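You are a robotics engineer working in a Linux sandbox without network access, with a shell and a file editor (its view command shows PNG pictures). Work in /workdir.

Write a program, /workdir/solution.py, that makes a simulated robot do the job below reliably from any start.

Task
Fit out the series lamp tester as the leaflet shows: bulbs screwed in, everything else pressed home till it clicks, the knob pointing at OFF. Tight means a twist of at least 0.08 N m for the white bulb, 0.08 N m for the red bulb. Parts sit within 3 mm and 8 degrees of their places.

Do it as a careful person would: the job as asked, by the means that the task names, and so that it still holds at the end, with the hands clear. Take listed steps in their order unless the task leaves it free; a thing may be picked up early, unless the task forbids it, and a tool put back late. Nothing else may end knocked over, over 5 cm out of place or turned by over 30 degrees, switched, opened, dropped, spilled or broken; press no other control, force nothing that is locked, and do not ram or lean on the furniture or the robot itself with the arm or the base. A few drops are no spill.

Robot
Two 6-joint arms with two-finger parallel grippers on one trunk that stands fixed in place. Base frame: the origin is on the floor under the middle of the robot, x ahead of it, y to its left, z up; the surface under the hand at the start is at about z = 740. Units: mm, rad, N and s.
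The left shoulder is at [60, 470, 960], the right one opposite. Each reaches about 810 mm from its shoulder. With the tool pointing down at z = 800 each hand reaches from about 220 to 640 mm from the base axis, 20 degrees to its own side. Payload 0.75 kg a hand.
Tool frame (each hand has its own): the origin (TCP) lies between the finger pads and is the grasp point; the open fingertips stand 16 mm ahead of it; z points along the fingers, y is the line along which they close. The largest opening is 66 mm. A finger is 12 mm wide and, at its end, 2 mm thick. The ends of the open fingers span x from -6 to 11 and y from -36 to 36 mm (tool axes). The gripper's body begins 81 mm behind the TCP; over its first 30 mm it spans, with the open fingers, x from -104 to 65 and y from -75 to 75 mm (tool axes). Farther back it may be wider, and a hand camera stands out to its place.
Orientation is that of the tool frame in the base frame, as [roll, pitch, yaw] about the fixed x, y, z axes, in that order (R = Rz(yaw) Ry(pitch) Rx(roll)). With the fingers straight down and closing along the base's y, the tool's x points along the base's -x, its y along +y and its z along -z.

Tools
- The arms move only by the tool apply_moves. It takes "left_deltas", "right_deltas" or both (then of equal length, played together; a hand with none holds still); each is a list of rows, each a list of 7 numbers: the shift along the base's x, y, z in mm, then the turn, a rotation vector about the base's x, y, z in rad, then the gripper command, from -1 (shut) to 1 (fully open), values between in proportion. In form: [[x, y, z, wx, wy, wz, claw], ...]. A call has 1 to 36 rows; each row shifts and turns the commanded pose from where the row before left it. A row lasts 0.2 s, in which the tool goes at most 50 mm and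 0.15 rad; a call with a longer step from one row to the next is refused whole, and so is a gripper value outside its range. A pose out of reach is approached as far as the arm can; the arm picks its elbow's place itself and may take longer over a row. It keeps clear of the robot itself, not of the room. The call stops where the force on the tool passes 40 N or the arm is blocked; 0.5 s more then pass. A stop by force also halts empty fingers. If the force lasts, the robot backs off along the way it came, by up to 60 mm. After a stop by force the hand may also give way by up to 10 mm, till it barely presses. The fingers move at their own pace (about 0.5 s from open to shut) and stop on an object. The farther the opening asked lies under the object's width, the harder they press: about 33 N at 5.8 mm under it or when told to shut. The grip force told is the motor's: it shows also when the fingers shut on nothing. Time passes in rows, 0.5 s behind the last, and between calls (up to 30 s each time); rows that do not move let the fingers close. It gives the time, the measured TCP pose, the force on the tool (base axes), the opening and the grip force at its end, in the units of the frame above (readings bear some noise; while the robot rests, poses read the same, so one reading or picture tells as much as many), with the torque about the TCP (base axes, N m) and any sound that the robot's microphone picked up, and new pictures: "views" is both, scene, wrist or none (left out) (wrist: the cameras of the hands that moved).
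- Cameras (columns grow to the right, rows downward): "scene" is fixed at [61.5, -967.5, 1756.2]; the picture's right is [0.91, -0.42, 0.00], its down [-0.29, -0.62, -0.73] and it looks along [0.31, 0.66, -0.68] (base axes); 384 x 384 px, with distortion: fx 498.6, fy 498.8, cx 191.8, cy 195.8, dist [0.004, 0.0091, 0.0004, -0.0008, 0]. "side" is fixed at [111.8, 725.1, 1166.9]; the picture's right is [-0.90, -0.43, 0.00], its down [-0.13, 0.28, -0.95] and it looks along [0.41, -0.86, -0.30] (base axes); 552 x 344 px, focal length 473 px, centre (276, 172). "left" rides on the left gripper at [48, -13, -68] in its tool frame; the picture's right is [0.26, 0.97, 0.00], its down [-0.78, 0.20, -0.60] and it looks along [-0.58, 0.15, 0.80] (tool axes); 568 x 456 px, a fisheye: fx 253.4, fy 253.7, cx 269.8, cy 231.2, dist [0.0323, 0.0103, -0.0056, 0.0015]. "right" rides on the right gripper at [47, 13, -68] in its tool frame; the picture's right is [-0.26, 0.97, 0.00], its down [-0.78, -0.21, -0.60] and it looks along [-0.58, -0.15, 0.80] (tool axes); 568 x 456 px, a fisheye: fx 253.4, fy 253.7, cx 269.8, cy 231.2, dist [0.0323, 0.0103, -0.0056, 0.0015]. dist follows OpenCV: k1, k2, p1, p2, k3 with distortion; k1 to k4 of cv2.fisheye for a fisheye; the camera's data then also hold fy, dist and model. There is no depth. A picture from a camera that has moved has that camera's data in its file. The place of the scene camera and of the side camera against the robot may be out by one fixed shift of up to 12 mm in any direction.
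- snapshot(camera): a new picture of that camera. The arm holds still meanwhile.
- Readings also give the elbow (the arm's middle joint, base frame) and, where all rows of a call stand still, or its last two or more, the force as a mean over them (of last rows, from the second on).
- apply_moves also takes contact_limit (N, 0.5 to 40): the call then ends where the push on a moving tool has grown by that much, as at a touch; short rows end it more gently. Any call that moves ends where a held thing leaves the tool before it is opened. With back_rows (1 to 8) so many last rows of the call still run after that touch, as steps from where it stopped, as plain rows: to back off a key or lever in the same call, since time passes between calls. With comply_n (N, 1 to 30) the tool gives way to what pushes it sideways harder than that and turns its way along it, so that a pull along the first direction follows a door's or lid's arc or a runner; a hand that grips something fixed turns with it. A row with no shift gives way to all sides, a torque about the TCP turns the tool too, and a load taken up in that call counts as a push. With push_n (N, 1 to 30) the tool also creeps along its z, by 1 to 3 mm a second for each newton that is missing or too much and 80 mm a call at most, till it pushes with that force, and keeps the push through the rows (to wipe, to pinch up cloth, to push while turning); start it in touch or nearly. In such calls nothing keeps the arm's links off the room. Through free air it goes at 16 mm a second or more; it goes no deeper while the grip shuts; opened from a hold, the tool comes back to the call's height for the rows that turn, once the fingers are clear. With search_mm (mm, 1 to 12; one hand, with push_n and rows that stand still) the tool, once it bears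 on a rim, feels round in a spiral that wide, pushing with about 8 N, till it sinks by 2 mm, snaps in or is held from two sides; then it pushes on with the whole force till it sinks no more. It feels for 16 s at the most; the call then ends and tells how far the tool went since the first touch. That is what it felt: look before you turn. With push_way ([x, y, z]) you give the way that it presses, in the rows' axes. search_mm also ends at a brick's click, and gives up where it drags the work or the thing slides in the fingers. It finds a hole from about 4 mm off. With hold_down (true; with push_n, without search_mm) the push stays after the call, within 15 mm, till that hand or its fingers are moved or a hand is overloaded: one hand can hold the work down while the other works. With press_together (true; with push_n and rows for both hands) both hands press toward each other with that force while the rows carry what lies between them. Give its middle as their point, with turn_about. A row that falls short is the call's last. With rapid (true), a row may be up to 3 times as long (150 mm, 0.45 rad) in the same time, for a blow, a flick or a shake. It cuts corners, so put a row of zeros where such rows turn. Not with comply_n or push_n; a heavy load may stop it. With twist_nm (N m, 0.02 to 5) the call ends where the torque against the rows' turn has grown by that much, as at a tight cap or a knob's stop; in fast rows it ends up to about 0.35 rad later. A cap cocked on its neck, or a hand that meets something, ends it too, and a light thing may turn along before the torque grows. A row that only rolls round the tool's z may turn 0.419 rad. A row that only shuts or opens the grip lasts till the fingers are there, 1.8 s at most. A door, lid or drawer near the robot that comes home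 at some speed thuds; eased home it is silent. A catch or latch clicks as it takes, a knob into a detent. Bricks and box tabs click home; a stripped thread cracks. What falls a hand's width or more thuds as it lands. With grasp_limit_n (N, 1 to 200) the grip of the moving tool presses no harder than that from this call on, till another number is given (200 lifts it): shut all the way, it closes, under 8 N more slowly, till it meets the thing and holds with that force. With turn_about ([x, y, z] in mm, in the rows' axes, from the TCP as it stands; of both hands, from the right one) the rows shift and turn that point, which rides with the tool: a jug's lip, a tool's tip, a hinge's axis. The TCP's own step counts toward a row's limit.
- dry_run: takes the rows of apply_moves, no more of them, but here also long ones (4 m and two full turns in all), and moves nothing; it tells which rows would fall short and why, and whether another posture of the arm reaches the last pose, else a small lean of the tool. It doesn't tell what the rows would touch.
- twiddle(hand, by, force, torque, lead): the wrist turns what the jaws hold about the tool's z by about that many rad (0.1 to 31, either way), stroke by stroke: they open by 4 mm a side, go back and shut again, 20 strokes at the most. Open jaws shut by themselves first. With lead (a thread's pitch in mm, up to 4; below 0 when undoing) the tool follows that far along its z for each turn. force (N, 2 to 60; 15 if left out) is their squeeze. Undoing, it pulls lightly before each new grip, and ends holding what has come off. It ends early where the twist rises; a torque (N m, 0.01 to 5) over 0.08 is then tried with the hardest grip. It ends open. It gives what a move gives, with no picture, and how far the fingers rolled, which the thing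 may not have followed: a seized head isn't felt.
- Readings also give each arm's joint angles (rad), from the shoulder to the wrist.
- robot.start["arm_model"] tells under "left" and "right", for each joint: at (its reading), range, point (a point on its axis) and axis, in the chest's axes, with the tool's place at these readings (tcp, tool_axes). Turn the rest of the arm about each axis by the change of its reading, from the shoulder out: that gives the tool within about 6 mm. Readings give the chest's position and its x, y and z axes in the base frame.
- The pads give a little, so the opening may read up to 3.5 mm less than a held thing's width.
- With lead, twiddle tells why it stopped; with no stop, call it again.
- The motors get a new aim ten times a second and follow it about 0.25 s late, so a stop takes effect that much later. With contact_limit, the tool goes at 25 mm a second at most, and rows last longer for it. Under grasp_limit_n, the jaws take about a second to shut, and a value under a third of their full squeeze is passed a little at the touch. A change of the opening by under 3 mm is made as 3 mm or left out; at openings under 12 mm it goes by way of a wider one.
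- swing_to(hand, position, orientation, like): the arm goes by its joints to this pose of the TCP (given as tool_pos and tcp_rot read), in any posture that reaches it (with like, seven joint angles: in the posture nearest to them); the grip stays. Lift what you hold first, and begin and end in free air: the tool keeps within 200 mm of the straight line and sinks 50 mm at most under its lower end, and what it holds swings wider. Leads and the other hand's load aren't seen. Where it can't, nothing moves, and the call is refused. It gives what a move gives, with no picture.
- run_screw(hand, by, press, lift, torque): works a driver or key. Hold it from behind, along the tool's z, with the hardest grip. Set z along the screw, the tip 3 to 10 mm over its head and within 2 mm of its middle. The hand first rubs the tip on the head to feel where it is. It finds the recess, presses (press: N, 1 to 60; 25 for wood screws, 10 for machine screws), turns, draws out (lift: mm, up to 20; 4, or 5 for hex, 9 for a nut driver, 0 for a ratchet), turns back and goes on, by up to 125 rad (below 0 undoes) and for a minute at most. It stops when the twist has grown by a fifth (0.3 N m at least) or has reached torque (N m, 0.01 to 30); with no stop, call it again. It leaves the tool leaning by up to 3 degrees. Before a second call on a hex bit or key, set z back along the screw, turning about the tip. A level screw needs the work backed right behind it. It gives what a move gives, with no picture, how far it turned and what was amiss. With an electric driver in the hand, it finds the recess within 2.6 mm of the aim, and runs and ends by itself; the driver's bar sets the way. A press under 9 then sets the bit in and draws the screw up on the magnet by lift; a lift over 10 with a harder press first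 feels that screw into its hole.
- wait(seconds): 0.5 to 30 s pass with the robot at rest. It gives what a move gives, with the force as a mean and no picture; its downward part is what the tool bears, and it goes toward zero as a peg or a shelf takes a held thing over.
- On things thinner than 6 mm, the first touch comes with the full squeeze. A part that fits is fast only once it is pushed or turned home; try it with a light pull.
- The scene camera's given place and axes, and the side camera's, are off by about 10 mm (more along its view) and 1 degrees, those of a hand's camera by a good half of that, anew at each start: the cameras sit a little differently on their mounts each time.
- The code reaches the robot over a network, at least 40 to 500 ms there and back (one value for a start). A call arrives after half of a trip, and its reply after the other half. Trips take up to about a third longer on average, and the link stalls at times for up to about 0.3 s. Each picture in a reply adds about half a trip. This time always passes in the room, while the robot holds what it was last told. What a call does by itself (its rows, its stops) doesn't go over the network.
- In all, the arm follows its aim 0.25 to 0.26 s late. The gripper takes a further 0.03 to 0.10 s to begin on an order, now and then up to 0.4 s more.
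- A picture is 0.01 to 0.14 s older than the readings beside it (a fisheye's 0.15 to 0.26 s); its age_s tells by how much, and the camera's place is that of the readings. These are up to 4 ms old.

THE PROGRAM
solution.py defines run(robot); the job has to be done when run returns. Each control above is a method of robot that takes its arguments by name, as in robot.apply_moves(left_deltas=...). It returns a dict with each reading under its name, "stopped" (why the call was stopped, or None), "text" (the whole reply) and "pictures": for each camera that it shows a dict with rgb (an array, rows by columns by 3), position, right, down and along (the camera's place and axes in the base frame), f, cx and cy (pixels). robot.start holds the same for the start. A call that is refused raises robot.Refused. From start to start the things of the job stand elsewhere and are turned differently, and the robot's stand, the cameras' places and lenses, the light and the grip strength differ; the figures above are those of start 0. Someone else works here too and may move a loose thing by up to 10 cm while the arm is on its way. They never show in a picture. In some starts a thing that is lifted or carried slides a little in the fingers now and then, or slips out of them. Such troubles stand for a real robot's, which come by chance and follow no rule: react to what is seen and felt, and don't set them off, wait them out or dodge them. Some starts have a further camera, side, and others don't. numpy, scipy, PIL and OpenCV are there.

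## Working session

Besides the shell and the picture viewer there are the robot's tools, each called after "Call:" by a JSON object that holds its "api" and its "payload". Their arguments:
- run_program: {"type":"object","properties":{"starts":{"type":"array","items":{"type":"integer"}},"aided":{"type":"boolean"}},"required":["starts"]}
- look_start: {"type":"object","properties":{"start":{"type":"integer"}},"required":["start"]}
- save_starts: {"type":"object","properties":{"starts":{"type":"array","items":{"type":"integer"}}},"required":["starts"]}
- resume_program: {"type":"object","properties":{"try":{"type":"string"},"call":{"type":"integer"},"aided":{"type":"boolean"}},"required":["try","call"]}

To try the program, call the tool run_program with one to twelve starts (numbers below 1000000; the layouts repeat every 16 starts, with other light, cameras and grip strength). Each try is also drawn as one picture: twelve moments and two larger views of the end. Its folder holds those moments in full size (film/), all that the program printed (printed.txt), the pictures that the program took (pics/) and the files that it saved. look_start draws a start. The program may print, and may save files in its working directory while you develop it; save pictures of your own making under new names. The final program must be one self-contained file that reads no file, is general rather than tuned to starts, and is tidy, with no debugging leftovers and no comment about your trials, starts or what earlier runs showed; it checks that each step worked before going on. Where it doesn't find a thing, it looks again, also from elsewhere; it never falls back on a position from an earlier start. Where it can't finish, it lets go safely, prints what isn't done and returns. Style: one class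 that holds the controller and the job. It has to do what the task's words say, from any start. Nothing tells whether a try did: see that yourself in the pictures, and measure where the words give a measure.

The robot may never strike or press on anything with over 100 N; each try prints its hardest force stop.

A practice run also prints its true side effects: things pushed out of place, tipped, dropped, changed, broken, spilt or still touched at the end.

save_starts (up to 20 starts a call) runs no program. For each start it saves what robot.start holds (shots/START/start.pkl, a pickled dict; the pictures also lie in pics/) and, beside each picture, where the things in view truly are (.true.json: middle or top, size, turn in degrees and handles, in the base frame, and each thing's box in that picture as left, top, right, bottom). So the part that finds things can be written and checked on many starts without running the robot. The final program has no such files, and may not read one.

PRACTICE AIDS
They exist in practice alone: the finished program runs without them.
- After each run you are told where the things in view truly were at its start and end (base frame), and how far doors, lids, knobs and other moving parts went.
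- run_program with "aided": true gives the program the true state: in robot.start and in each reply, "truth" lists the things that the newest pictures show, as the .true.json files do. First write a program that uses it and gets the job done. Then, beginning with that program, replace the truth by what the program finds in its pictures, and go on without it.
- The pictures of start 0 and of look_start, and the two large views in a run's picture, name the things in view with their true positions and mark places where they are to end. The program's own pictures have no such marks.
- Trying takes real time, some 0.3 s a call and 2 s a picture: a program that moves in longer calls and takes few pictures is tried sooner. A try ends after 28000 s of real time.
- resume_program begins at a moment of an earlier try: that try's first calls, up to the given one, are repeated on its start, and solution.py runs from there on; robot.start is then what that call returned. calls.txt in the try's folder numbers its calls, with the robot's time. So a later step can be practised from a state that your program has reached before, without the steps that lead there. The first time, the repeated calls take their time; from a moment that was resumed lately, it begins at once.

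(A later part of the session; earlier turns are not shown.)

```bash
cd /workdir; cat src/i_arm.py src/j_plan.py
```

```text
class Arm:
    """What is known of one arm: where its tool truly is, in the bench's frame, for given readings.

    The state is filtered from sightings of the bench: the base's pose, the joints' zeros, the tool's seat, the joints' scales."""

    SPREAD = np.r_[15, 15, 10, 0.01, 0.01, 0.03, [0.03] * 6, 0.7, 0.7, 1.0, [0.005] * 3, [0.003] * 6]
    REST = np.array([0, 0.4, 1.2, 0, 1.0, 0])

    def __init__(self, name, start):
        self.name, self.side = name, 1 if name == "left" else -1
        self.chain = Chain(start["arm_model"][name], np.array(start["chest position"]))
        picture = start["pictures"][name]
        self.lens, self.gain, self.casts = Lens(picture), np.ones(3), []
        self.mount = self.given_mount = inv(read_pose(start, name)) @ camera_pose(picture)
        self.aim, self.way, self.opening = read_pose(start, name), np.zeros(6), 66.0
        self.body, self.masks, self.load, self.hold = body_points(self.side), {}, None, None
        self.anchor(at(-500, 0, -TABLE_HEIGHT))

    def anchor(self, base):
        """Begin afresh from a rough pose of the robot's base in the bench's frame."""
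        self.rough, self.state, self.doubt, self.last = base, np.zeros(24), np.diag(self.SPREAD ** 2), self.REST

    def frames(self, state):
        return moved(self.rough, np.zeros(3), state[:6]), nudged(np.eye(4), state[12:18])

    def true_posture(self, reading, state=None):
        state = self.state if state is None else state
        return reading + state[6:12] + state[18:] * (reading - self.REST)

    def read_posture(self, q):
        return self.REST + (q - self.REST - self.state[6:12]) / (1 + self.state[18:])

    def tool(self, q, state=None):
        base, seat = self.frames(self.state if state is None else state)
        return base @ self.chain.forward(q) @ seat

    def posture(self, T):
        base, seat = self.frames(self.state)
        return self.chain.inverse(inv(base) @ T @ inv(seat))

    def margin(self, q):
        return self.chain.margin(self.read_posture(q))

    def camera(self, reading, state):
        """The camera's pose at these joint readings, and its slopes by the state."""
        poses = [self.tool(self.true_posture(reading, s), s) @ self.mount for s in state + np.r_[np.zeros((1, 24)), 1e-5 * np.eye(24)]]
        return poses[0], np.stack([difference(T, poses[0]) for T in poses[1:]], 1) * 1e5

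    def expect(self, reading):
        """Where the camera should be, and the covariance of that."""
        travel = np.abs(reading - self.last).sum()
        self.doubt = self.doubt + np.diag(np.r_[[0.002] * 2, np.zeros(4), [2e-7 * travel] * 6, np.zeros(12)])
        self.last = reading
        T, J = self.camera(reading, self.state)
        return T, J @ self.doubt @ J.T

    def learn(self, reading, camera, information):
        noise = 4 * np.linalg.inv(information + weights(50, 0.3)) + np.linalg.inv(weights(0.2, 0.001))
        state = self.state
        for _ in range(3):
            T, J = self.camera(reading, state)
            K = self.doubt @ J.T @ np.linalg.inv(J @ self.doubt @ J.T + noise)
            state = self.state + K @ (difference(camera, T) + J @ (state - self.state))
        self.state, self.doubt = state, self.doubt - K @ J @ self.doubt
        self.doubt = (self.doubt + self.doubt.T) / 2

    def fingers(self, gap):
        if round(gap) not in self.masks:
            self.masks[round(gap)] = finger_mask(self.lens, self.mount, round(gap))
        return self.masks[round(gap)]


def read_pose(reply, name):
    return pose(Rotation.from_euler("xyz", reply[name + "_tcp_rot"]).as_matrix(), reply[name + "_tool_pos"])


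def camera_pose(picture):
    R = np.c_[picture["right"], picture["down"], picture["along"]]
    return pose(Rotation.from_matrix(R).as_matrix(), picture["position"])


# ---------------------------------------------------------------- planning grips

ROOM_TO_TAKE, ROOM_TO_LEAVE = 13.0, 8.0
ANYHOW = 6.0


class Grips:
    """The ways to hold a kind of part: the tool's poses in the part's frame, the widths held and the drawbacks.

    The jaws may come askew to flat or straight sides, which turn to them as they shut: `skews` are such poses of the tool."""

    def __init__(self, kind):
        poses, widths, drawbacks = [], [], []
        for axis, points in kind.pinches:
            line = np.arange(0, 40, 0.1)
            width = round(2 * line[(kind.solid.distance(points[0] + line[:, None] * axis) > 0).argmax()])
            pitch, flip, depth, k = combinations(around(48 if len(points) > 8 else 24), (-1, 1), (12, 7), np.arange(len(points)))
            R = frame(axis, EZ) @ rot_z(pitch) @ rot_x(flip * np.pi / 2)
            T = pose(R, points[k] - TIP[0] * R[..., 0] - depth[:, None] * R[..., 2])
            skin = apply(inv(T), kind.skin)
            play = np.min([finger_distance(skin, min(width + room, 66)) for room in (3, ROOM_TO_TAKE)], (0, 2))
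            free = play > -1.5
            drawback = (0.015 * depth + 0.012 * np.hypot(*points[k, :2].T) + 0.002 * np.abs(points[k, 2])
                        + 0.3 * (width > 50) + 0.3 * abs(axis[2]) + 0.4 * np.maximum(1 - play, 0))
            poses.append(T[free])
            widths.append(np.full(free.sum(), width))
            drawbacks.append(drawback[free])
        self.poses, self.widths, self.drawbacks = map(np.concatenate, (poses, widths, drawbacks))
        tilt, yaw = combinations((0, -0.25, 0.25), (0, -0.33, 0.33)) if not kind.thread else np.zeros((2, 1))
        self.skews, self.skew_costs = at(*PADS) @ pose(rot_x(tilt) @ rot_z(yaw)) @ at(*-PADS), 2 * np.hypot(1.3 * tilt, yaw)

    def shun(self, grip):
        """Make a grip that has failed, and those like it, dearer."""
        self.drawbacks = self.drawbacks + 0.6 * (np.einsum("nij,ij->n", self.poses[:, :3, :3], self.poses[grip, :3, :3]) > 2.9)


def way_up(tool):
    """The steepest way for the open hand to leave what lies between its fingers."""
    return unit(EZ - tool[:3, 1] * tool[2, 1])


def hand_points(arm, width, room, thin=1):
    """Points on a hand that closes on, or opens from, this width, and the clearance that each of them needs."""
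    points = np.r_[finger_points(min(width + room, 66)), finger_points(width)[:160:2], arm.body][::thin]
    return points, np.interp(-points[:, 2], [-12, 10, 80], [0.3, 1.5, 6.0])


def hardship(arm, tools, width, room, space, heaps, thin=1, slack=0.0):
    """For each pose of the tool: how awkward it is to bring the hand there from above; infinite where it can't be.

    With slack, the fingers may graze things by so many mm, at a price."""
    cost = np.full(len(tools), np.inf)
    points, needs = hand_points(arm, width, room, thin)
    few = points[(points @ np.random.default_rng(0).normal(size=(3, 60))).argmax(0)]
    ok = np.flatnonzero((np.float32(tools[:, 2]) @ np.float32(np.c_[few, np.ones(len(few))].T)).min(1) > -slack)
    margin = arm.margin(arm.posture(tools[ok])) + 0.02 * slack
    ok, margin = ok[margin > 0], margin[margin > 0]
    margin = np.minimum(margin, arm.margin(arm.posture(shifted(tools[ok], 45 * EZ))) + 0.08 + 0.02 * slack)
    clear = space.clearance(tools[ok], points, needs)
    most, least = heaps.clearance(tools[ok], points[::2])
    cost[ok] = (2.0 * np.maximum(0.2 + 0.02 * slack - margin, 0) + 0.12 * np.maximum(3 - clear, 0) + 0.6 * np.maximum(-clear, 0)
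                + 0.012 * np.clip(10 - most, 0, 40) + 0.06 * np.maximum(4 - least, 0) + 0.15 * (1 + tools[ok, 2, 2]) + 0.8 * np.abs(tools[ok, 2, 1]))
    cost[ok[(clear < -slack) | (margin < 0) | (least < -25)]] = np.inf
    return cost


def site_costs(arms, kind, grips, sites, room, space, heaps, thin=1, slack=0.0, skew=np.eye(4)):
    """By site, arm and grip: the least hardship over the part's like turns, and the turn that gives it."""
    costs = np.full((len(sites), len(arms), len(grips.poses), len(kind.spins)), np.inf, np.float32)
    for width in np.unique(grips.widths):
        chosen = grips.widths == width
        held = kind.spins @ (grips.poses[chosen, None] @ skew)
        for k in range(0, len(sites), 12):
            tools = sites[k:k + 12, None, None] @ held
            level = np.abs(tools[..., 2, 1]) < (0.75 if thin == 1 else 0.1)
            for a, arm in enumerate(arms):
                cost = np.full(level.shape, np.inf)
                cost[level] = hardship(arm, tools[level], width, room, space, heaps, thin, slack)
                costs[k:k + 12, a, chosen] = cost
    return costs.min(-1), costs.argmin(-1)


def first_move(start, spare, goal, drawbacks, aside=False):
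    """The cheapest way from the start to the goal over spare sites (at least one, if `aside`), given costs by (site,) arm and grip.

    Gives the arm and the grip of its first move, and the costs of the whole way by where that move ends:
    at a spare site, at the goal or, failing those, with the part put down anyhow."""
    ends, values = np.r_[spare, goal[None], np.zeros_like(goal)[None]], np.r_[np.full(len(spare), ANYHOW), 0, ANYHOW]
    for _ in range(3):
        onward = (ends + values[:, None, None]).min(0) + drawbacks + 1.0
        values[:-2] = np.minimum((spare + onward).min((1, 2)), ANYHOW)
    values[-2] = np.inf if aside else 0
    totals = ends + values[:, None, None] + start + drawbacks + 1.0
    _, arm, grip = np.unravel_index(totals.argmin(), totals.shape)
    return arm, grip, totals[:, arm, grip]


class Plan(NamedTuple):
    """The next move of a part: the cost of its whole way, the grip's number, the tool's pose in the part's frame
    once the jaws are shut and its skew before, and the sites to which the part may go, the best first."""

    cost: float
    arm: Arm
    grip: int
    held: np.ndarray
    skew: np.ndarray
    sites: list
```

```bash
cd /workdir; cat src/m_job.py src/n_know.py
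```

```text
# ---------------------------------------------------------------- the controller and the job

TABLE_HEIGHT = 740.0
STIFFNESS = np.array([67.0, 236.0, 242.0, 90.0, 94.0, 40.0])
PLATFORM = Solid([Box(115, 0, TABLE_HEIGHT, 835, 200, 1400, BLACK)])
EFFORT = np.array([1.0, 1.0, 1.0, 0.5, 0.5, 0.4])


class Trouble(Exception):
    """A step did not work out."""


def pointing(azimuth, lean, roll=0.0):
    """The tool's axes when it leans from straight down toward an azimuth; with no roll its camera hangs below."""
    return rot_z(azimuth) @ rot_y(np.pi - lean) @ rot_z(roll)


class Job:
    def __init__(self, robot):
        self.robot, self.now = robot, robot.start
        self.left, self.right = self.arms = [Arm(name, robot.start) for name in ("left", "right")]
        self.bench, self.kinds = bench(), kinds()
        self.fixed = self.space = Space()
        self.heaps = Heaps(np.zeros_like(Heaps.X))
        self.grips = {name: Grips(kind) for name, kind in self.kinds.items()}
        self.parts, self.active, self.sounds, self.surveys = [], None, "", 0

    # ------------------------------------------------------------ moving

    def reading(self, arm):
        return arm.chain.inverse(read_pose(self.now, arm.name))

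    def posture(self, arm):
        return arm.true_posture(self.reading(arm))

    def tool(self, arm):
        return arm.tool(self.posture(arm))

    def gap(self, arm):
        return self.now[arm.name + "_finger_gap"]

    def send(self, arm, aims, still=0, **options):
        """Take the arm's aim through these poses of the base frame; tells why the call stopped, if it did."""
        steps = []
        for T in aims:
            step = difference(T, arm.aim)
            n = int(max(np.linalg.norm(step[:3]) / 48, np.linalg.norm(step[3:]) / 0.145)) + 1
            steps += [step / n] * n
            arm.aim = T
        rows = [[*map(float, step), arm.opening / 33 - 1] for step in steps + [np.zeros(6)] * still]
        for k in range(0, len(rows), 36):
            self.now = self.robot.apply_moves(**{arm.name + "_deltas": rows[k:k + 36]}, **options)
            self.sounds += str(self.now.get("heard", ""))
            if self.now["stopped"]:
                arm.aim, arm.way = read_pose(self.now, arm.name), np.zeros(6)
                break
        if arm.load and self.gap(arm) < arm.width / 2:
            part, arm.load = arm.load, None
            x, y = apply(self.tool(arm), arm.hold[:3, 3])[:2]
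            part.put(at(x, y, floor_height(x, y) - part.kind.foot))
            raise Trouble("it slipped out of the fingers")
        return self.now["stopped"]

    def brace(self, arm):
        """Reckon the aim from where the arm has come to rest in free air."""
        q = self.reading(arm)
        arm.aim = arm.chain.forward(q + arm.chain.lag(q, arm.way))
        return q

    def follow(self, arm, postures, **options):
        """Go through true postures in free air, leading each joint by what its friction and sag hold it back."""
        if arm.margin(postures[-1]) < -0.12:
            raise Trouble("out of reach")
        last, aims = self.brace(arm), []
        for q in arm.read_posture(np.array(postures)):
            moving = np.abs(q - last) > 0.0012
            arm.way, last = np.where(moving, np.sign(q - last), arm.way), np.where(moving, q, last)
            aims.append(arm.chain.forward(last + arm.chain.lag(last, arm.way)))
        return self.send(arm, aims, **options)

    def bear(self, arm, tools, point, forces, extra=None, **options):
        """Go through poses of the tool, with the soft joints aimed so far on that a point of it presses straight down."""
        aims = []
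        for k, (tool, force) in enumerate(zip(tools, forces)):
            q = arm.posture(tool)
            levers = (apply(tool, point) - apply(arm.tool(q + 1e-4 * np.eye(6)), point))[:, 2] * 10
            arm.way = np.array([0, np.sign(force), 0, 0, 0, 0])
            q = arm.read_posture(q) + (0 if extra is None else extra[k])
            aims.append(arm.chain.forward(q + arm.chain.lag(q, arm.way) + force * levers / STIFFNESS))
        return self.send(arm, aims, **options)

    def route(self, arm, goal, points):
        """Postures from here to the goal, raised at the shoulder as far as it takes to stay clear."""
        start, best = self.posture(arm), (-np.inf, None)
        for lift in (0.0, 0.06, 0.12, 0.2, 0.3, 0.45, 0.6):
            up = np.array([0, -lift, 0, 0, 0, 0])
            corners = [start, start + up, goal + up, goal] if lift else [start, goal]
            path = np.concatenate([self.stride(arm, a, b) for a, b in zip(corners, corners[1:])])
            fine = np.linspace(np.r_[[start], path[:-1]], path, 4, axis=1).reshape(-1, 6)
            clear = self.clearance(arm.tool(fine), points)
            away = np.minimum(*(np.abs(fine - end) @ EFFORT for end in (start, goal)))
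            spare = (clear - np.minimum(min(clear[0], clear[-1]) - 2 + 60 * away, 20)).min()
            if spare >= 0:
                return path
            best = max(best, (spare, path), key=lambda entry: entry[0])
        if best[0] < -10:
            raise Trouble("no free way")
        return best[1]

    @staticmethod
    def stride(arm, a, b):
        T = arm.chain.forward(np.linspace(a, b, 9))
        steps = np.array([difference(B, A) for A, B in zip(T, T[1:])])
        n = 8 * max(np.linalg.norm(steps[:, :3], axis=1).max() / 38, np.linalg.norm(steps[:, 3:], axis=1).max() / 0.13)
        return np.linspace(a, b, int(max(n, np.abs(b - a).max() / 0.2)) + 2)[1:]

    def outline(self, arm):
        """Points on the hand and on what it holds."""
        load = apply(arm.hold, arm.load.kind.skin[::3]) if arm.load else np.zeros((0, 3))
        return np.r_[finger_points(self.gap(arm))[::2], arm.body, load]

    def clearance(self, tools, points):
        return np.minimum(self.space.clearance(tools, points), [0.8, 0.2] @ self.heaps.clearance(tools, points[::2]))

    def refresh(self, *without):
        """Bring the map of what is in the way up to date."""
        self.space = Space(self.fixed.grid)
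        for part in self.parts:
            if part not in without:
                part.patches = part.patches or Space.patches(*part.thing)
                self.space.add(part.patches)

    def slide(self, arm, goal, step=15.0, **options):
        """Take the tool along a straight line."""
        start = self.tool(arm)
        change = difference(goal, start)
        n = int(max(np.linalg.norm(change[:3]) / step, np.linalg.norm(change[3:]) / 0.1)) + 1
        return self.follow(arm, [arm.posture(nudged(start, change * (k + 1) / n)) for k in range(n)], **options)

    def miss(self, arm, goal, point):
        """How far a point of the tool is from where the goal has it, and the angle between the two poses."""
        tool = self.tool(arm)
        return apply(tool, point) - apply(goal, point), np.linalg.norm(difference(tool, goal)[3:])

    def settle(self, arm, goal, point, within, tries=4):
        """Correct the tool until a point of it is within so many mm (across, and in height) of where the goal has it."""
        for _ in range(tries):
            off, angle = self.miss(arm, goal, point)
            if np.hypot(*off[:2]) < within[0] and abs(off[2]) < within[1] and angle < 0.025:
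                return True
            self.slide(arm, goal, still=2)
        return False

    def travel(self, arm, goal):
        if self.active is not arm and self.active is not None:
            self.park(self.active)
        self.active = arm
        if self.follow(arm, self.route(arm, goal, self.outline(arm)), still=3):
            raise Trouble("the arm was stopped on its way: " + self.now["stopped"])

    def park(self, arm):
        self.active = arm
        self.travel(arm, np.array([0.0, -0.35, 1.55, 0.0, 1.5, 0.0]))
        self.active = None

    def open_to(self, arm, opening):
        arm.opening = float(np.clip(opening, 0, 66))
        self.send(arm, [], still=2)

    def squeeze(self, arm, force=200):
        arm.opening = 0.0
        self.send(arm, [], still=2 if force > 40 else 6, grasp_limit_n=force)

    # ------------------------------------------------------------ looking

    def picture(self, arm):
        """A new picture of the resting hand's camera, and the joint readings that go with it."""
        picture = self.robot.snapshot(camera=arm.name)["pictures"][arm.name]
        return picture["rgb"], arm.chain.inverse(camera_pose(picture) @ inv(arm.given_mount))

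    def scenery(self, without=None):
        return [(self.bench, np.eye(4))] + [part.thing for part in self.parts if part is not without]

    def snap(self, arm):
        """Take a picture, place its camera by the bench and learn from that."""
        rgb, reading = self.picture(arm)
        camera, doubt = arm.expect(reading)
        view = View(rgb, arm.lens, camera, arm.fingers(self.gap(arm)), arm.gain)
        if arm.load:
            arm.load.put(camera @ inv(arm.mount) @ arm.hold)
        spread = np.sqrt(np.diag(doubt))
        information, view.found = locate_camera(view, self.scenery(), 1.0 + spread[:3].max(), 0.003 + spread[3:].max())
        if view.found > 0.15:
            arm.learn(reading, view.camera, information)
            arm.gain = white_balance(view, self.scenery(), arm.casts)
        view.camera = arm.camera(reading, arm.state)[0]
        return view

    def viewpoints(self, arm, target, distance):
        """Postures from which the camera sees the target beside the fingers, and the camera's directions from it."""
        azimuth, lean, roll = combinations(around(12), np.radians([8, 22, 36, 50, 64]), around(12))
        R = pointing(azimuth, lean, roll)
        ways = -R @ unit([-0.33, 0.1 * arm.side, 1.0])
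        T = pose(R, target + distance * ways - R @ arm.mount[:3, 3])
        q = arm.posture(T)
        ok = np.flatnonzero((arm.margin(q) > 0.1) & (ways[:, 2] > 0.45))
        ok = ok[self.clearance(T[ok], self.outline(arm)) > 20]
        sight = target + ways[ok, None] * np.arange(40, distance, 8.0)[:, None]
        ok, sight = ok[self.space.distance(sight).min(1) > 6], sight[self.space.distance(sight).min(1) > 6]
        hidden = np.clip(-self.heaps.clearance(pose(p=sight.reshape(-1, 3)), np.zeros((1, 3)))[0].reshape(sight.shape[:2]).min(1) / 20, 0, 1)
        return q[ok], ways[ok], hidden

    def look(self, arm, target, distance, others=(), apart=0.7):
        """A picture of the target, from as far `apart` from the `others` as is handy; None where it is out of sight."""
        q, ways, hidden = self.viewpoints(arm, target, distance)
        if not len(q):
            return None
        cost = 0.12 * np.abs(q - self.posture(arm)) @ EFFORT + 0.3 * (1 - ways[:, 2]) + hidden
        for view in others:
            cost += np.maximum(apart - np.arccos(np.clip(ways @ unit(view.eye - target), -1, 1)), 0)
        self.travel(arm, q[cost.argmin()])
        return self.snap(arm)

    def look_round(self, arm, target, distance, count, apart=0.7):
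        views = []
        for _ in range(count):
            views += filter(None, [self.look(arm, np.array(target, float), distance, views, apart)])
        return views

    # ------------------------------------------------------------ getting to know the place

    def find_mount(self, arm):
        """Place the hand's camera by the fingers that it sees."""
        for lean, height in ((65, 390), (80, 430), (50, 390)):
            self.travel(arm, arm.chain.inverse(pose(pointing(0, np.radians(lean)), [540, 400 * arm.side, TABLE_HEIGHT + height])))
            shots = []
            for opening in (12, 36, 66):
                self.open_to(arm, opening)
                shots.append((self.picture(arm)[0], self.gap(arm)))
            mount, found = locate_mount(arm.lens, arm.mount, shots)
            if found > 0.3:
                arm.mount, arm.masks = mount, {}
                return
        raise Trouble("the fingers were not made out")

    def find_bench(self, arm):
        """Find the tester from above and tie the arm to it."""
        for x, y in ((440, 80), (440, -20), (400, 220), (480, 120)):
            reach = pose(pointing(-0.5 * arm.side, 0.35, -0.5 * arm.side), [x, y * arm.side, TABLE_HEIGHT + 270])
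            self.travel(arm, arm.chain.inverse(reach))
            rgb, reading = self.picture(arm)
            view = View(rgb, arm.lens, arm.chain.forward(reading) @ arm.mount, arm.fingers(self.gap(arm)), arm.gain)
            match, where = plan_view(view, self.bench, TABLE_HEIGHT)
            if match > 0.2:
                view.camera = inv(where) @ view.camera
                locate_camera(view, self.scenery(), 15, 0.05)
                arm.gain = white_balance(view, self.scenery(), [])
                information, found = locate_camera(view, self.scenery(), 5, 0.02)
                if found > 0.25:
                    arm.anchor(inv(where))
                    arm.learn(reading, view.camera, information)
                    return
        raise Trouble("the tester was not found")

    def calibrate(self, arm):
        """Look at the tester with the wrist turned in many ways."""
        seen = [self.posture(arm)]
        for k in range(6):
            q = self.viewpoints(arm, np.array([-20, 40 * arm.side, PLATE]), (250, 210)[k % 2])[0]
            if len(q):
                novelty = np.linalg.norm((q[:, None] - np.array(seen)) * [3, 2, 2, 1, 1.5, 0.5], axis=-1).min(1)
                seen.append(q[(np.minimum(novelty, 1.0 + 0.2 * k) - 0.15 * np.abs(q - seen[-1]) @ EFFORT).argmax()])
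                self.travel(arm, seen[-1])
                self.snap(arm)

    def get_ready(self):
        """Tie both arms to the bench."""
        self.park(self.right)
        for arm in self.arms:
            self.space, self.heaps = Space(), Heaps(np.zeros_like(Heaps.X))
            self.find_mount(arm)
            self.find_bench(arm)
            if arm is self.left:
                self.fixed.add(Space.patches(self.bench, np.eye(4)) + Space.patches(PLATFORM, arm.frames(arm.state)[0]))
            self.space, self.heaps = self.fixed, Heaps.unseen()
            self.calibrate(arm)
            if arm is self.left:
                self.park(arm)

    # ------------------------------------------------------------ finding the parts

    def nearer_arms(self, point):
        return sorted(self.arms, key=lambda arm: np.linalg.norm(apply(arm.frames(arm.state)[0], arm.chain.shoulder) - point))

    def clues(self, view, without=None):
        clues = Clues(view, self.bench)
        for part in self.parts:
            if part is not without:
                clues.explain(part)
        return clues

    def missing(self):
        known = [part.kind for part in self.parts]
        return [kind for kind in self.kinds.values() for _ in kind.sockets[known.count(kind):]]

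    def take_in(self, clues, area):
        """Add the missing parts that the views surely show; gives the doubtful sightings."""
        parts, doubtful = find_parts(clues, self.missing(), area, self.scenery(), self.fixed)
        self.parts += parts
        return doubtful

    def follow_up(self, doubtful):
        """Look closely at the likeliest doubtful sightings of parts that are still missing."""
        mirages = []
        for part in doubtful:
            if len(mirages) < 4 and part.kind in self.missing() and not any(part.overlaps(other) for other in self.parts + mirages):
                self.parts.append(part)
                if not self.inspect(part):
                    mirages.append(part)
        self.refresh()

    def survey(self):
        """Look over the whole table, each time from other places, for the loose parts and for what else is in the way."""
        views, stray = [], 45 * min(self.surveys, 1) * rot_z(2.4 * self.surveys) @ EX
        for arm in sorted(self.arms, key=lambda arm: arm is not self.active):
            for x, y, count in ((-20, 60, 1 + (self.surveys > 0)), (-185, 100, 2), (-130, 320, 2), (90, 300, 2)):
                views += self.look_round(arm, stray + (x, y * arm.side, 20), 290, count)
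        self.surveys += 1
        self.parts = [part for part in self.parts if part.socket is not None or part.inspected and self.shown(part, views)]
        clues = [self.clues(view) for view in views]
        doubtful = self.take_in(clues, ((-300, 260), (-520, 520)))
        self.heaps = Heaps.carved(clues)
        if self.missing():
            self.follow_up(doubtful)
            self.heaps = Heaps.carved([self.clues(view) for view in views])
        self.refresh()

    def shown(self, part, views):
        return resemblance(views, part.kind, part.pose[None], self.scenery(part))[0] > 0.1

    def search(self, place):
        """Look about a place for the parts that are missing."""
        self.refresh()
        views = self.look_round(self.nearer_arms(place)[0], place, 290, 3)
        self.follow_up(self.take_in([self.clues(view) for view in views], [(middle - 150, middle + 150) for middle in place[:2]]))

    def inspect(self, part):
        """Look at a loose part from close by, and put right its pose and its kind; tells whether there is a part."""
        self.refresh()
        arm, views, clues = self.nearer_arms(part.middle)[0], [], []
        rivals = [kind for kind in self.kinds.values() if kind.paint == part.kind.paint and self.open_sockets(kind)]
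        for least in (np.inf, 0.35, 0.2, 0.11):
            view = self.look(arm, part.middle, 170, views, 1.0) or self.look(arm, part.middle, 240, views, 1.0)
            if view is None:
                break
            views.append(view)
            clues.append(self.clues(view, part))
            if len(views) > 1:
                sightings = [(kind, *size_up(clues, kind, part.middle, self.scenery(part), self.fixed, 8)) for kind in rivals]
                kind, T, sure = max(sightings, key=score_of)
                log(self, "inspected", [(k.name, round(s, 2)) for k, _, s in sightings], wrong(self, kind, T))  #DBG
                if sure > least:
                    part.kind, part.inspected = kind, True
                    part.put(T)
                    return True
        self.parts.remove(part)
        return False

    def open_sockets(self, kind):
        return [socket for socket in kind.sockets if not any(part.socket is socket for part in self.parts)]

    def choose(self, kind, socket):
        """The handiest loose part for a socket, freshly seen."""
        for _ in range(6):
            loose = [part for part in self.parts if part.kind is kind and part.socket is None]
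            if not loose:
                self.survey()
                continue
            standing = [part for part in loose if np.linalg.norm(part.middle - socket[:3, 3]) < 20]
            part = (standing + loose)[0] if standing or len(loose) == 1 else min(loose, key=lambda part: self.plan(part, socket).cost)
            if not self.inspect(part):
                self.search(part.middle)
            elif part.kind is kind:
                return part
        raise Trouble("it was not found")
```

```bash
cd /workdir; cat src/o_take.py; cat tap.py
```

```text
    # ------------------------------------------------------------ taking and leaving

    def spare_spots(self, part):
        """Places on the bare table in front of the board with room for a part."""
        others = np.array([other.middle for other in self.parts if other is not part] + [1e3 * EZ])
        for side in (-220, -75, 75, 220):
            x, y = combinations(np.arange(-230, -160, 10), side + np.arange(-70, 71, 10))
            spots = np.c_[x, y, 0 * x]
            room = np.minimum(np.linalg.norm(spots[:, None] - others, axis=-1).min(1) - 25, self.heaps.clearance(pose(p=spots), np.zeros((1, 3)))[0])
            best = (np.minimum(room, 90) - 0.25 * np.hypot(x + 190, (y - side) / 2)).argmax()
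            if room[best] > part.kind.size + 10:
                yield spots[best]

    def spare_sites(self, part):
        """Poses in which a part could rest at those places."""
        kind = part.kind
        sites = [pose(rot_z(around(1 if len(kind.spins) > 2 and T[2, 2] > 0.9 else 12)), spot) @ T
                 for spot in self.spare_spots(part) for T in kind.stands]
        return np.concatenate(sites + [np.zeros((0, 4, 4))])

    def start_costs(self, part, askew):
        """By skew, arm and grip: the hardship of taking a part where it lies, and the like turn of it that goes with that."""
        grips = self.grips[part.kind.name]
        found = [site_costs(self.arms, part.kind, grips, part.pose[None], ROOM_TO_TAKE, self.space, self.heaps, slack=1.5, skew=skew)
                 for skew in grips.skews[:None if askew else 1]]
        costs, turns = (np.concatenate(values) for values in zip(*found))
        return costs + grips.skew_costs[:len(costs), None, None], turns

    def plan(self, part, socket, aside=False):
        """The next move of a part toward its socket."""
        kind, grips = part.kind, self.grips[part.kind.name]
        self.refresh(part)
        (goal,), _ = site_costs(self.arms, kind, grips, shifted(socket, kind.sink / 4 * EZ)[None], ROOM_TO_LEAVE, self.space, self.heaps, slack=0.5)
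        for askew in (False, True):
            starts, turns = self.start_costs(part, askew)
            sites = self.spare_sites(part)[:None if askew else 0]
            spare, _ = site_costs(self.arms, kind, grips, sites, ROOM_TO_TAKE, self.space, self.heaps, 3)
            a, g, costs = first_move(starts.min(0), spare, goal, grips.drawbacks, aside)
            if costs.min() < 2.3:
                break
        k = starts[:, a, g].argmin()
        return Plan(costs.min(), self.arms[a], g, kind.spins[turns[k, a, g]] @ grips.poses[g], grips.skews[k],
                    [[*sites, socket][i] for i in np.argsort(costs[:-1])[:6] if costs[i] < costs[-1]])

    def blocker(self, part):
        """The loose part, if there is one, without which another would be far easier to take."""
        def ease(*without):
            self.refresh(part, *without)
            return (self.start_costs(part, True)[0] + self.grips[part.kind.name].drawbacks).min()

        near = [other for other in self.parts if other is not part and other.socket is None and self.open_sockets(other.kind)
                and np.linalg.norm(other.middle - part.middle) < 110]
        costs = [ease() - 1.5] + [ease(other) for other in near]
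        return [None, *near][np.argmin(costs)]

    def pick(self, part, plan):
        """Take the part and lift it."""
        arm, grip, width = plan.arm, plan.held @ plan.skew, self.grips[part.kind.name].widths[plan.grip]
        tool = part.pose @ grip
        up = way_up(tool)
        arm.opening = min(width + ROOM_TO_TAKE, 66)
        self.refresh()
        self.travel(arm, arm.posture(shifted(tool, 45 * up)))
        view = self.snap(arm)
        T, found = fine_pose([view], part.kind, part.pose, self.scenery(part), prior=weights(0.7, 0.02))
        like = resemblance([view], part.kind, T[None], self.scenery(part))[0]
        log(self, "before the grip", difference(T, part.pose), found, like, view.found)  #DBG
        if found < 0.08 or like < 0:
            raise Trouble("it is no longer where it was")
        self.refresh(part)
        tool = T @ grip
        self.slide(arm, shifted(tool, 20 * up), still=2)
        self.settle(arm, shifted(tool, 20 * up), TIP, (1.5, 4), 2)
        self.slide(arm, tool, 7, still=2)
        self.settle(arm, tool, TIP, (1.5, 1.5))
        log(self, "at the grip", *self.miss(arm, tool, TIP))  #DBG
        if np.linalg.norm(self.miss(arm, tool, TIP)[0]) > 6:
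            raise Trouble("the fingers did not get round it")
        self.squeeze(arm)
        log(self, "gap", self.gap(arm), width)  #DBG
        if not -6 < self.gap(arm) - width < 3:
            self.open_to(arm, max(width, self.gap(arm)) + ROOM_TO_TAKE)
            raise Trouble("the fingers did not close on it")
        arm.load, arm.hold, arm.width, arm.origin = part, inv(self.tool(arm)) @ tool @ inv(plan.held), width, T
        self.slide(arm, shifted(self.tool(arm), 45 * up), 12, still=3)
        self.check_load(arm, 2.5)

    def check_load(self, arm, doubt):
        """See how the part lies in the hand; where it has slid, look for it all about the pads."""
        view, part = self.snap(arm), arm.load
        tool, others = view.camera @ inv(arm.mount), self.scenery(part)
        axes = np.kron(np.eye(2), tool[:3, :3])

        def fitted(hold, doubt):
            prior = axes @ weights(np.array([1, 0.5, 1]) * doubt, np.array([0.015, 0.04, 0.015]) * doubt) @ axes.T
            T, found = fine_pose([view], part.kind, tool @ hold, others, (14, 8, 4, 3) if doubt > 1 else (6, 3), prior)
            return found * max(resemblance([view], part.kind, T[None], others)[0], 0), T

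        sure, T = fitted(arm.hold, doubt)
        x, z, tilt = combinations(np.arange(-12, 13, 3), np.arange(-12, 13, 3), np.arange(-5, 6) * 0.12)
        holds = pose(rot_y(tilt), np.c_[x, 0 * x, z]) @ arm.hold
        cover = Silhouettes([self.clues(view, part)], part.kind, T[:3, 3]).cover(tool @ holds) - 0.002 * np.hypot(x, z) - 0.05 * np.abs(tilt)
        other, T_other = fitted(holds[cover.argmax()], 2.5)
        log(self, "in hand", difference(inv(tool) @ T, arm.hold), sure, "or", difference(inv(tool) @ T_other, arm.hold), other, view.found, wrong(self, part.kind, T))  #DBG
        if other > 1.2 * sure + 0.02:
            sure, T = other, T_other
        arm.hold = inv(tool) @ T
        part.put(T)
        return sure

    def target_for(self, arm, site, height=0.0):
        """How awkward it is to bring the part, as it is held, to so high over a site, and the site in the handiest of its like turns."""
        spins = arm.load.kind.spins
        cost = hardship(arm, shifted(site, height * EZ) @ spins @ inv(arm.hold), arm.width, ROOM_TO_LEAVE, self.space, self.heaps, slack=2.0)
        return cost.min(), site @ spins[cost.argmin()]

    def carrying(self, arm, site, height):
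        """The tool's pose that has the held part so high over a site."""
        return shifted(site, height * EZ) @ inv(arm.hold)

    def offset(self, arm, site):
        """Where the held part's foot is, from its place at a site."""
        foot = arm.load.kind.foot * EZ
        return apply(self.tool(arm) @ arm.hold, foot) - apply(site, foot)

    def let_go(self, arm):
        """Open the hand and lift it off."""
        tool, part, arm.load = self.tool(arm), arm.load, None
        part.put(tool @ arm.hold)
        for room in (24, 16, 11, ROOM_TO_LEAVE):
            if self.space.clearance(tool[None], *hand_points(arm, arm.width, room))[0] > 1.5:
                break
        self.open_to(arm, arm.width + room)
        self.back_off(arm)
        self.refresh()

    def back_off(self, arm):
        tool = self.tool(arm)
        self.slide(arm, shifted(tool, 45 * way_up(tool)), 12)

    def ease(self, arm, point):
        """Stop pressing, and stay."""
        forces = np.r_[self.now[arm.name + "_contact_force"][2] - 10:0:-6, 0]
        self.bear(arm, [self.tool(arm)] * len(forces), point, forces, still=1)

    def set_down(self, arm, site):
        """Put the held part down gently."""
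        self.travel(arm, arm.posture(self.carrying(arm, site, 30)))
        self.check_load(arm, 1)
        self.slide(arm, self.carrying(arm, site, 8), still=2)
        point = arm.hold[:3, 3]
        self.brace(arm)
        self.bear(arm, [self.carrying(arm, site, height) for height in (5, 2, 0, -2)], point, [0.1] * 4, still=2)
        log(self, "set down", site[:3, 3], self.offset(arm, site))  #DBG
        self.ease(arm, point)
        self.let_go(arm)

    def put_aside(self, arm):
        """Set the held part down wherever that is handiest, and as low as the grip allows; it may tip over from there."""
        part = arm.load
        self.refresh(part)
        R = pointing(*combinations(around(12), np.radians(np.arange(0, 65, 8)), (0, np.pi))) @ arm.hold[:3, :3]
        heights = np.concatenate([lift - (R[:, 2] @ part.kind.skin.T).min(1) for lift in (0, 4)])
        sites = np.concatenate([pose(np.r_[R, R], spot + heights[:, None] * EZ) for spot in self.spare_spots(part)] + [arm.origin[None]])
        cost = hardship(arm, sites @ inv(arm.hold), arm.width, ROOM_TO_LEAVE, self.space, self.heaps, 2, 1.0) + 0.15 * sites[:, 2, 3]
        cost[-1] = 100
        self.set_down(arm, sites[cost.argmin()])

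    def move(self, part, plan, socket):
        """Carry a part one stage on its way; tells whether it now stands in its socket."""
        arm = plan.arm
        log(self, "plan", part.kind.name, plan.cost, arm.name, (part.pose @ plan.held @ plan.skew)[:3, 2], "skew" * int(plan.skew[1, 1] < 0.99), [site is socket for site in plan.sites[:2]])  #DBG
        if not np.isfinite(plan.cost):
            raise Trouble("there is no way to take it")
        try:
            self.pick(part, plan)
            for site in plan.sites:
                cost, target = self.target_for(arm, site, (site is socket) * part.kind.sink / 2)
                if np.isfinite(cost):
                    (self.insert if site is socket else self.set_down)(arm, target)
                    return site is socket
            log(self, "TROUBLE: put down anyhow")  #DBG
            self.put_aside(arm)
            return False
        except Trouble:
            self.grips[part.kind.name].shun(plan.grip)
            raise

    def bring(self, part, socket):
        """Move a part toward its socket, or what hems it in out of the way; tells whether it now stands in its socket."""
        plan = self.plan(part, socket)
        other = self.blocker(part) if plan.cost > 3.5 else None
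        if other is None:
            return self.move(part, plan, socket)
        if self.inspect(other):
            self.move(other, self.plan(other, self.open_sockets(other.kind)[0], aside=True), None)
        return False


import pickle, traceback, zlib, time
class Tap:
    """dev only: records every call"""
    def __init__(s,robot):
        s.r=robot; s.start=robot.start; s.Refused=robot.Refused; s.f=open('calls.pkl','wb'); s.n=0; s.all=[]; s.truth=robot.start.get('truth'); s.put('start',{},robot.start)
    def put(s,name,kw,out):
        out=dict(out)
        for t in out.get('truth') or []:
            if 'centre' in t and not any(u['name']==t['name'] and np.linalg.norm(np.subtract(u['centre'],t['centre']))<5 for u in s.all): s.all.append(t)
        if out.get('truth'): s.truth=out['truth']
        if out.get('pictures'): out['pictures']={c:{**p,'rgb':cv2.imencode('.png',p['rgb'])[1].tobytes()} for c,p in out['pictures'].items()}
        pickle.dump((name,kw,out),s.f); s.f.flush()
    def note(s,*a): pickle.dump(('note',a,None),s.f)
    def __getattr__(s,name):
        def call(**kw):
            out=getattr(s.r,name)(**kw); s.n+=1; s.put(name,kw,out); return out
        return call
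np.set_printoptions(suppress=True,linewidth=200,precision=2)
import resource, gzip
class _P(pickle.Pickler):
    def persistent_id(s,o):
        if isinstance(o,type) and globals().get(o.__name__) is o: return o.__name__
        if type(o).__name__ in('Tap','Replay'): return 'ROBOT'
class _U(pickle.Unpickler):
    def persistent_load(s,n): return None if n=='ROBOT' else globals()[n]
def checkpoint(job):
    now=job.now; job.now=None
    with gzip.open('state_%d.pkl'%job.robot.n,'wb',1) as f: _P(f).dump(job)
    job.now=now; print('checkpoint',job.robot.n)
def restore(robot,run,n):
    with gzip.open('/workdir/runs/%s/state_%d.pkl'%(run,n),'rb') as f: job=_U(f).load()
    job.robot=Tap(robot); job.robot.n=n; job.now=robot.start; return job
def MB(): return 'MB %d cpu %.0f'%(resource.getrusage(0).ru_maxrss//1024,time.process_time())
def show(job,arm,tag,site=None):
    r=job.now; h=arm.name; s=''
    if site is not None:
        T=job.tool(arm)@arm.hold; f=np.array([0,0,arm.load.kind.foot]); s='foot %s rot %s'%((apply(T,f)-apply(site,f)).round(1),np.degrees(difference(T,site)[3:]).round(1))
    print(tag,'#%d t%.0f'%(job.robot.n,r['time_s']),s,'F',np.round(r.get(h+'_mean force',r[h+'_contact_force']),1),'gap',job.gap(arm),(r['stopped'] or '')[:60],r.get('heard',''))
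def log(job,*a):
    r=job.now; h=(job.active or job.right).name
    f=lambda v:'%.2f'%v if isinstance(v,(float,np.floating)) else str(np.round(v,2)) if isinstance(v,np.ndarray) else str(v)
    print('#%d t%.0f'%(job.robot.n,r['time_s']),*map(f,a),'| F',np.round(r.get(h+'_mean force',r[h+'_contact_force']),1),r[h+'_finger_gap'],(r['stopped'] or '')[:70],r.get('heard',''))
TRUE={'lens':'orange neon lens','knob':'regulator knob','link':'black shorting link','fuse':'china fuse carrier'}
def wrong(job,kind,T):
    """estimated pose against the truth of the newest picture"""
    r=job.robot
    if T is None or not getattr(r,'truth',None): return ''
    for t in r.truth:
        if t['name']=='series lamp tester': r.tester=t
    if not isinstance(r.__dict__.get('tester'),dict): return ''
    B=pose(rot_z(np.radians(r.tester['yaw']+90)),[*r.tester['centre'][:2],740.]); W=B@T
    name=TRUE.get(kind.name,kind.name.replace(' cap',' test cap')); mid=apply(W,(kind.top+kind.foot)/2*EZ)
    c=[t for t in r.truth if t['name']==name]
    if not c: return '(unseen)'
    t=min(c,key=lambda t:np.linalg.norm(t['centre']-mid)); s=''
    if kind.name=='knob': s=' yaw %.0f/%.0f'%(np.degrees(np.arctan2(T[1,0],T[0,0])),(t['yaw']-r.tester['yaw']+180)%360-180)
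    return '(err %s tilt %.0f/%d%s)'%((mid-t['centre']).round(0),np.degrees(angle_between(W[:3,2],EZ)),t['tilt'],s)
def finish(job):
    r=job.robot; print('DONE' if all(not job.open_sockets(k) for k in job.kinds.values()) else 'INCOMPLETE',MB(),'t',job.now['time_s'])
def guarded(job):
    try: job.work()
    except Exception: traceback.print_exc(file=sys.stdout)
    finish(job)
import sys
```

```bash
cd /workdir; cat src/p_fit.py
```

```text
    # ------------------------------------------------------------ fitting

    def wiggle(self, arm, tool, point, reach, force=1, turns=8):
        """Lead a point that bears on something round a spiral, mostly by the wrist."""
        q, nimble = arm.posture(tool), np.array([0.1, 0, 0, 1, 1, 0])[:, None]
        slopes = (apply(arm.tool(q + 1e-4 * np.eye(6)), point) - apply(tool, point))[:, :2] * 1e4
        sideways = unit(slopes[0])
        t = np.linspace(0, 1, int(4.25 * turns) + 1)[1:, None]
        spiral = 1.6 * np.sin(2 * turns * np.pi * t) * sideways + np.cos(2 * turns * np.pi * t) * sideways[::-1] * [1, -1]
        spiral *= reach * (0.4 + 0.6 * t) * (t < 0.95)
        swing = spiral @ np.linalg.solve(slopes.T @ (nimble * slopes) + 30 * np.eye(2), (nimble * slopes).T)
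        return self.bear(arm, [tool] * len(t), point, [force] * len(t), swing, still=2)

    def feel_in(self, arm, site):
        """Feel the held part into the mouth of its socket; tells whether it went in."""
        kind = arm.load.kind
        self.slide(arm, self.carrying(arm, site, kind.sink + 6), still=3)
        self.check_load(arm, 1)
        foot = apply(arm.hold, kind.foot * EZ)
        self.settle(arm, self.carrying(arm, site, kind.sink + 4), foot, (1.5, 3), 2)
        self.brace(arm)
        way_in = [self.carrying(arm, site, kind.sink - depth) for depth in (-1, 1, 3)]
        self.bear(arm, way_in, foot, [0.1, 0.1, 1], still=2)
        log(self, "touch", self.offset(arm, site))  #DBG
        for reach in (4, 5, 6, None):
            off = self.offset(arm, site)
            if off[2] < kind.sink - 2.5 and np.hypot(*off[:2]) < 4:
                return True
            if reach:
                self.wiggle(arm, way_in[-1], foot, reach)
                log(self, "wiggled", self.offset(arm, site))  #DBG
        self.ease(arm, foot)
        return False

    def insert(self, arm, site):
        """Put the held part into its socket, as far as the grip can push it, and let go."""
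        kind, self.sounds = arm.load.kind, ""
        self.travel(arm, arm.posture(self.carrying(arm, site, kind.sink + 25)))
        self.check_load(arm, 1)
        if not any(self.feel_in(arm, site) for _ in range(3)):
            raise Trouble("it didn't find its socket")
        tool = shifted(self.carrying(arm, site, 0), self.offset(arm, site) * [1, 1, 0])
        self.push(arm, tool, apply(arm.hold, kind.foot * EZ), (7,) if kind.thread else (7, 11, 15))
        log(self, "eased", self.offset(arm, site))  #DBG
        self.let_go(arm)

    def push(self, arm, tool, point, forces):
        """Press straight down, harder and harder, until it clicks; gives the height at which the point ended."""
        force = 0
        for wanted in forces:
            if "snap" in self.sounds:
                break
            felt = self.now[arm.name + "_contact_force"][2] if force else 4
            last, force = force, min(force + max(wanted - felt, 1), wanted + 4)
            stopped = self.bear(arm, [tool] * 2, point, [(last + force) / 2, force], still=3)
            log(self, "push", wanted, force, *self.miss(arm, tool, point))  #DBG
            if not stopped and wanted > 20 and "snap" not in self.sounds:
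                stopped = self.wiggle(arm, tool, point, 3, force, 2)
                log(self, "rocked", *self.miss(arm, tool, point))  #DBG
            if stopped or np.hypot(*self.miss(arm, tool, point)[0][:2]) > 6:
                break
        height = self.miss(arm, tool, point)[0][2]
        self.ease(arm, point)
        return height

    def press_home(self, part, socket):
        """Press on a part that stands in its socket with the shut fingertips; gives how far it still stood out."""
        R = pointing(*combinations(around(24), np.radians([0, 10, 20, 30, 38, 46, 54]), around(8)))
        ends = np.concatenate([finger_corners(0, side)[0] for side in (-1, 1)])
        low = np.exp(-2 * (R[:, 2] @ (ends - TIP).T))
        tips = low @ ends / low.sum(1, keepdims=True)
        tools = pose(R, apply(socket, part.kind.top * EZ) - np.einsum("nij,nj->ni", R, tips))
        self.refresh(part)
        costs = np.array([hardship(arm, tools, 0, 0, self.space, self.heaps, 2) + 0.2 * (arm is not self.active) for arm in self.arms])
        a, k = np.unravel_index((costs + 0.6 * R[:, 2, 2]).argmin(), costs.shape)
        if not np.isfinite(costs[a, k]):
            raise Trouble("it can't be pressed")
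        arm, tool, tip = self.arms[a], tools[k], tips[k]
        proud = np.clip(part.middle[2] - socket[2, 3], 3, part.kind.sink)
        log(self, "press with", arm.name, R[k, :, 2], costs[a, k], proud)  #DBG
        self.refresh()
        arm.opening = 0.0
        self.travel(arm, arm.posture(shifted(tool, (proud + 19) * EZ)))
        self.snap(arm)
        self.slide(arm, shifted(tool, (proud + 7) * EZ), still=2)
        self.settle(arm, shifted(tool, (proud + 7) * EZ), tip, (1.2, 3), 3)
        self.brace(arm)
        self.bear(arm, [shifted(tool, height * EZ) for height in np.linspace(proud + 4, 1, 3)], tip, [0.1, 0.1, 1], still=1)
        log(self, "tip on", *self.miss(arm, tool, tip))  #DBG
        height = self.push(arm, tool, tip, (10, 14, 18, 22, 26, 30, 33))
        self.back_off(arm)
        return height

    def stroke_for(self, part):
        """The arm, and the poses of its tool along the longest handy clockwise stroke round a bulb."""
        lean, roll, azimuth = combinations(np.radians(np.arange(0, 75, 6)), (0, np.pi), -around(60))
        R = pointing(azimuth, lean, roll)
        tools, best = pose(R, part.middle - R @ PADS), (-np.inf,)
        self.refresh(part)
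        for arm in self.arms:
            costs = np.maximum(*(hardship(arm, shifted(tools, z * EZ), 45, 14, self.space, self.heaps, 2) for z in (0, -part.kind.thread)))
            costs, q = costs.reshape(-1, 60), arm.posture(tools).reshape(-1, 60, 6)
            costs[np.abs(q - np.roll(q, -1, 1)).max(-1) > 0.4] = np.inf
            for n in range(4, 32):
                runs = (np.arange(60)[:, None] + np.arange(n)) % 60
                worth = np.log(n) - 2.5 * costs[:, runs].max(-1)
                row, first = np.unravel_index(worth.argmax(), worth.shape)
                best = max(best, (worth.max(), arm, tools[60 * row + runs[first]]), key=lambda entry: entry[0])
        if not np.isfinite(best[0]):
            raise Trouble("it can't be turned")
        self.refresh()
        return best[1:]

    def stroke(self, arm, tools, force, **options):
        """Hold the globe lightly, turn it, let go and swing back; tells whether the twist stopped the hand."""
        self.settle(arm, tools[0], PADS, (1.5, 2), 2)
        self.squeeze(arm, force)
        if not 38 < self.gap(arm) < 48:
            self.open_to(arm, 59)
            raise Trouble("the fingers did not close on it")
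        stopped = self.follow(arm, arm.posture(tools[1:]), still=1, **options)
        log(self, "turned", *self.miss(arm, tools[-1], PADS))  #DBG
        self.open_to(arm, 59)
        done = np.linalg.norm(tools[:, :3, :3] - self.tool(arm)[:3, :3], axis=(1, 2)).argmin()
        self.follow(arm, arm.posture(tools[done::-1]), still=3)
        return bool(stopped)

    def screw_in(self, part, socket):
        """Turn a bulb that stands in its holder until it is down and the twist has risen."""
        kind, heights = part.kind, []
        part.put(shifted(socket, min(part.middle[2] - socket[2, 3], 0) * EZ))
        arm, tools = self.stroke_for(part)
        tools, per_turn = shifted(tools, -part.middle), 60 / (len(tools) - 1)
        log(self, "strokes", arm.name, len(tools), tools[0, :3, 2])  #DBG
        arm.opening = 59.0
        self.travel(arm, arm.posture(shifted(tools[0], part.middle + 40 * EZ)))
        self.slide(arm, shifted(tools[0], part.middle), still=3)
        stopped = False
        for count in range(int(5 * per_turn) + 3):
            view = self.snap(arm)
            T, found = fine_pose([view], kind, part.pose, self.scenery(part), prior=weights(np.array([1, 1, 3]), 0.02))
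            part.put(shifted(socket, (T[2, 3] - socket[2, 3]) * EZ))
            heights.append(T[2, 3] - socket[2, 3] + kind.thread)
            log(self, "bulb at", T[:3, 3] - socket[:3, 3], found, view.found, wrong(self, kind, T))  #DBG
            still = count >= per_turn and heights[-1 - int(per_turn)] - heights[-1] < 0.8
            if found < 0.12 or still and heights[-1] > 2.5:
                raise Trouble("it doesn't go down its thread")
            if heights[-1] < 2.5 and (stopped or still):
                self.stroke(arm, shifted(tools[:7], part.middle), 12)
                self.back_off(arm)
                return
            stopped = self.stroke(arm, shifted(tools, part.middle - (heights[-1] > 4) * EZ), 10, twist_nm=0.18)
        raise Trouble("it doesn't get tight")

    def misfit(self, part, socket):
        """How far a part's foot is off its place, across and in height, and by what angle the part is off."""
        kind, T = part.kind, inv(socket) @ part.pose
        foot = apply(T, kind.foot * EZ) - kind.foot * EZ
        angle = angle_between(T[:3, 2], EZ) if len(kind.spins) > 2 else min(np.linalg.norm(rotvec(T @ spin)) for spin in kind.spins)
        return np.hypot(*foot[:2]), foot[2], angle

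    def stands_in(self, part, socket):
        across, height, angle = self.misfit(part, socket)
        return across < 4.5 and height < part.kind.sink - 1.5 and angle < 0.3

    def fasten(self, part, socket):
        """Screw in or press home a part that stands in its socket."""
        if part.kind.thread:
            return self.screw_in(part, socket)
        for _ in range(2):
            if "snap" in self.sounds:
                return
            height = self.press_home(part, socket)
        if "snap" not in self.sounds and abs(height) > 1.5:
            raise Trouble("it doesn't click home")

    def confirm(self, part, socket):
        """See that a part sits in its place."""
        kind = part.kind
        home = shifted(socket, -kind.thread * EZ)
        part.put(home)
        self.refresh()
        views = self.look_round(self.active, part.middle, 170, 2, 1.0)
        T, found = fine_pose(views, kind, true_twin(views, kind, home, self.scenery(part)), self.scenery(part))
        part.put(T)
        like = resemblance(views, kind, T[None], self.scenery(part))[0]
        across, height, angle = self.misfit(part, home)
        log(self, "confirm", across, height, np.degrees(angle), found, like, wrong(self, kind, T))  #DBG
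        part.put(home)
        part.socket = socket

    # ------------------------------------------------------------ the job

    def recover(self):
        """After a trouble: get the hand clear and empty."""
        arm = self.active
        for _ in range(3 if arm else 0):
            try:
                if self.clearance(self.tool(arm)[None], self.outline(arm))[0] < 15:
                    self.back_off(arm)
                if arm.load:
                    self.put_aside(arm)
                return
            except Trouble as trouble:
                log(self, "while recovering:", trouble)  #DBG

    def fit(self, kind, socket):
        """Fill one socket; gives the last trouble where that fails."""
        last = "it was moved to and fro"
        for _ in range(6):
            try:
                part, self.sounds = self.choose(kind, socket), ""
                if self.stands_in(part, socket) or self.bring(part, socket):
                    self.fasten(part, socket)
                    self.confirm(part, socket)
                    return None
            except Trouble as trouble:
                log(self, "TROUBLE", trouble)  #DBG
                last = str(trouble)
                self.recover()
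        return last

    def work(self):
        if not self.surveys:  #DBG
            self.get_ready()
            self.survey()
        for kind in self.kinds.values():
            for socket in self.open_sockets(kind):
                checkpoint(self)  #DBG
                print("==", kind.name, socket[:2, 3], MB())  #DBG
                trouble = self.fit(kind, socket)
                if trouble:
                    print(f"Not done: the {kind.name} ({trouble}).")
        self.park(self.active)
```

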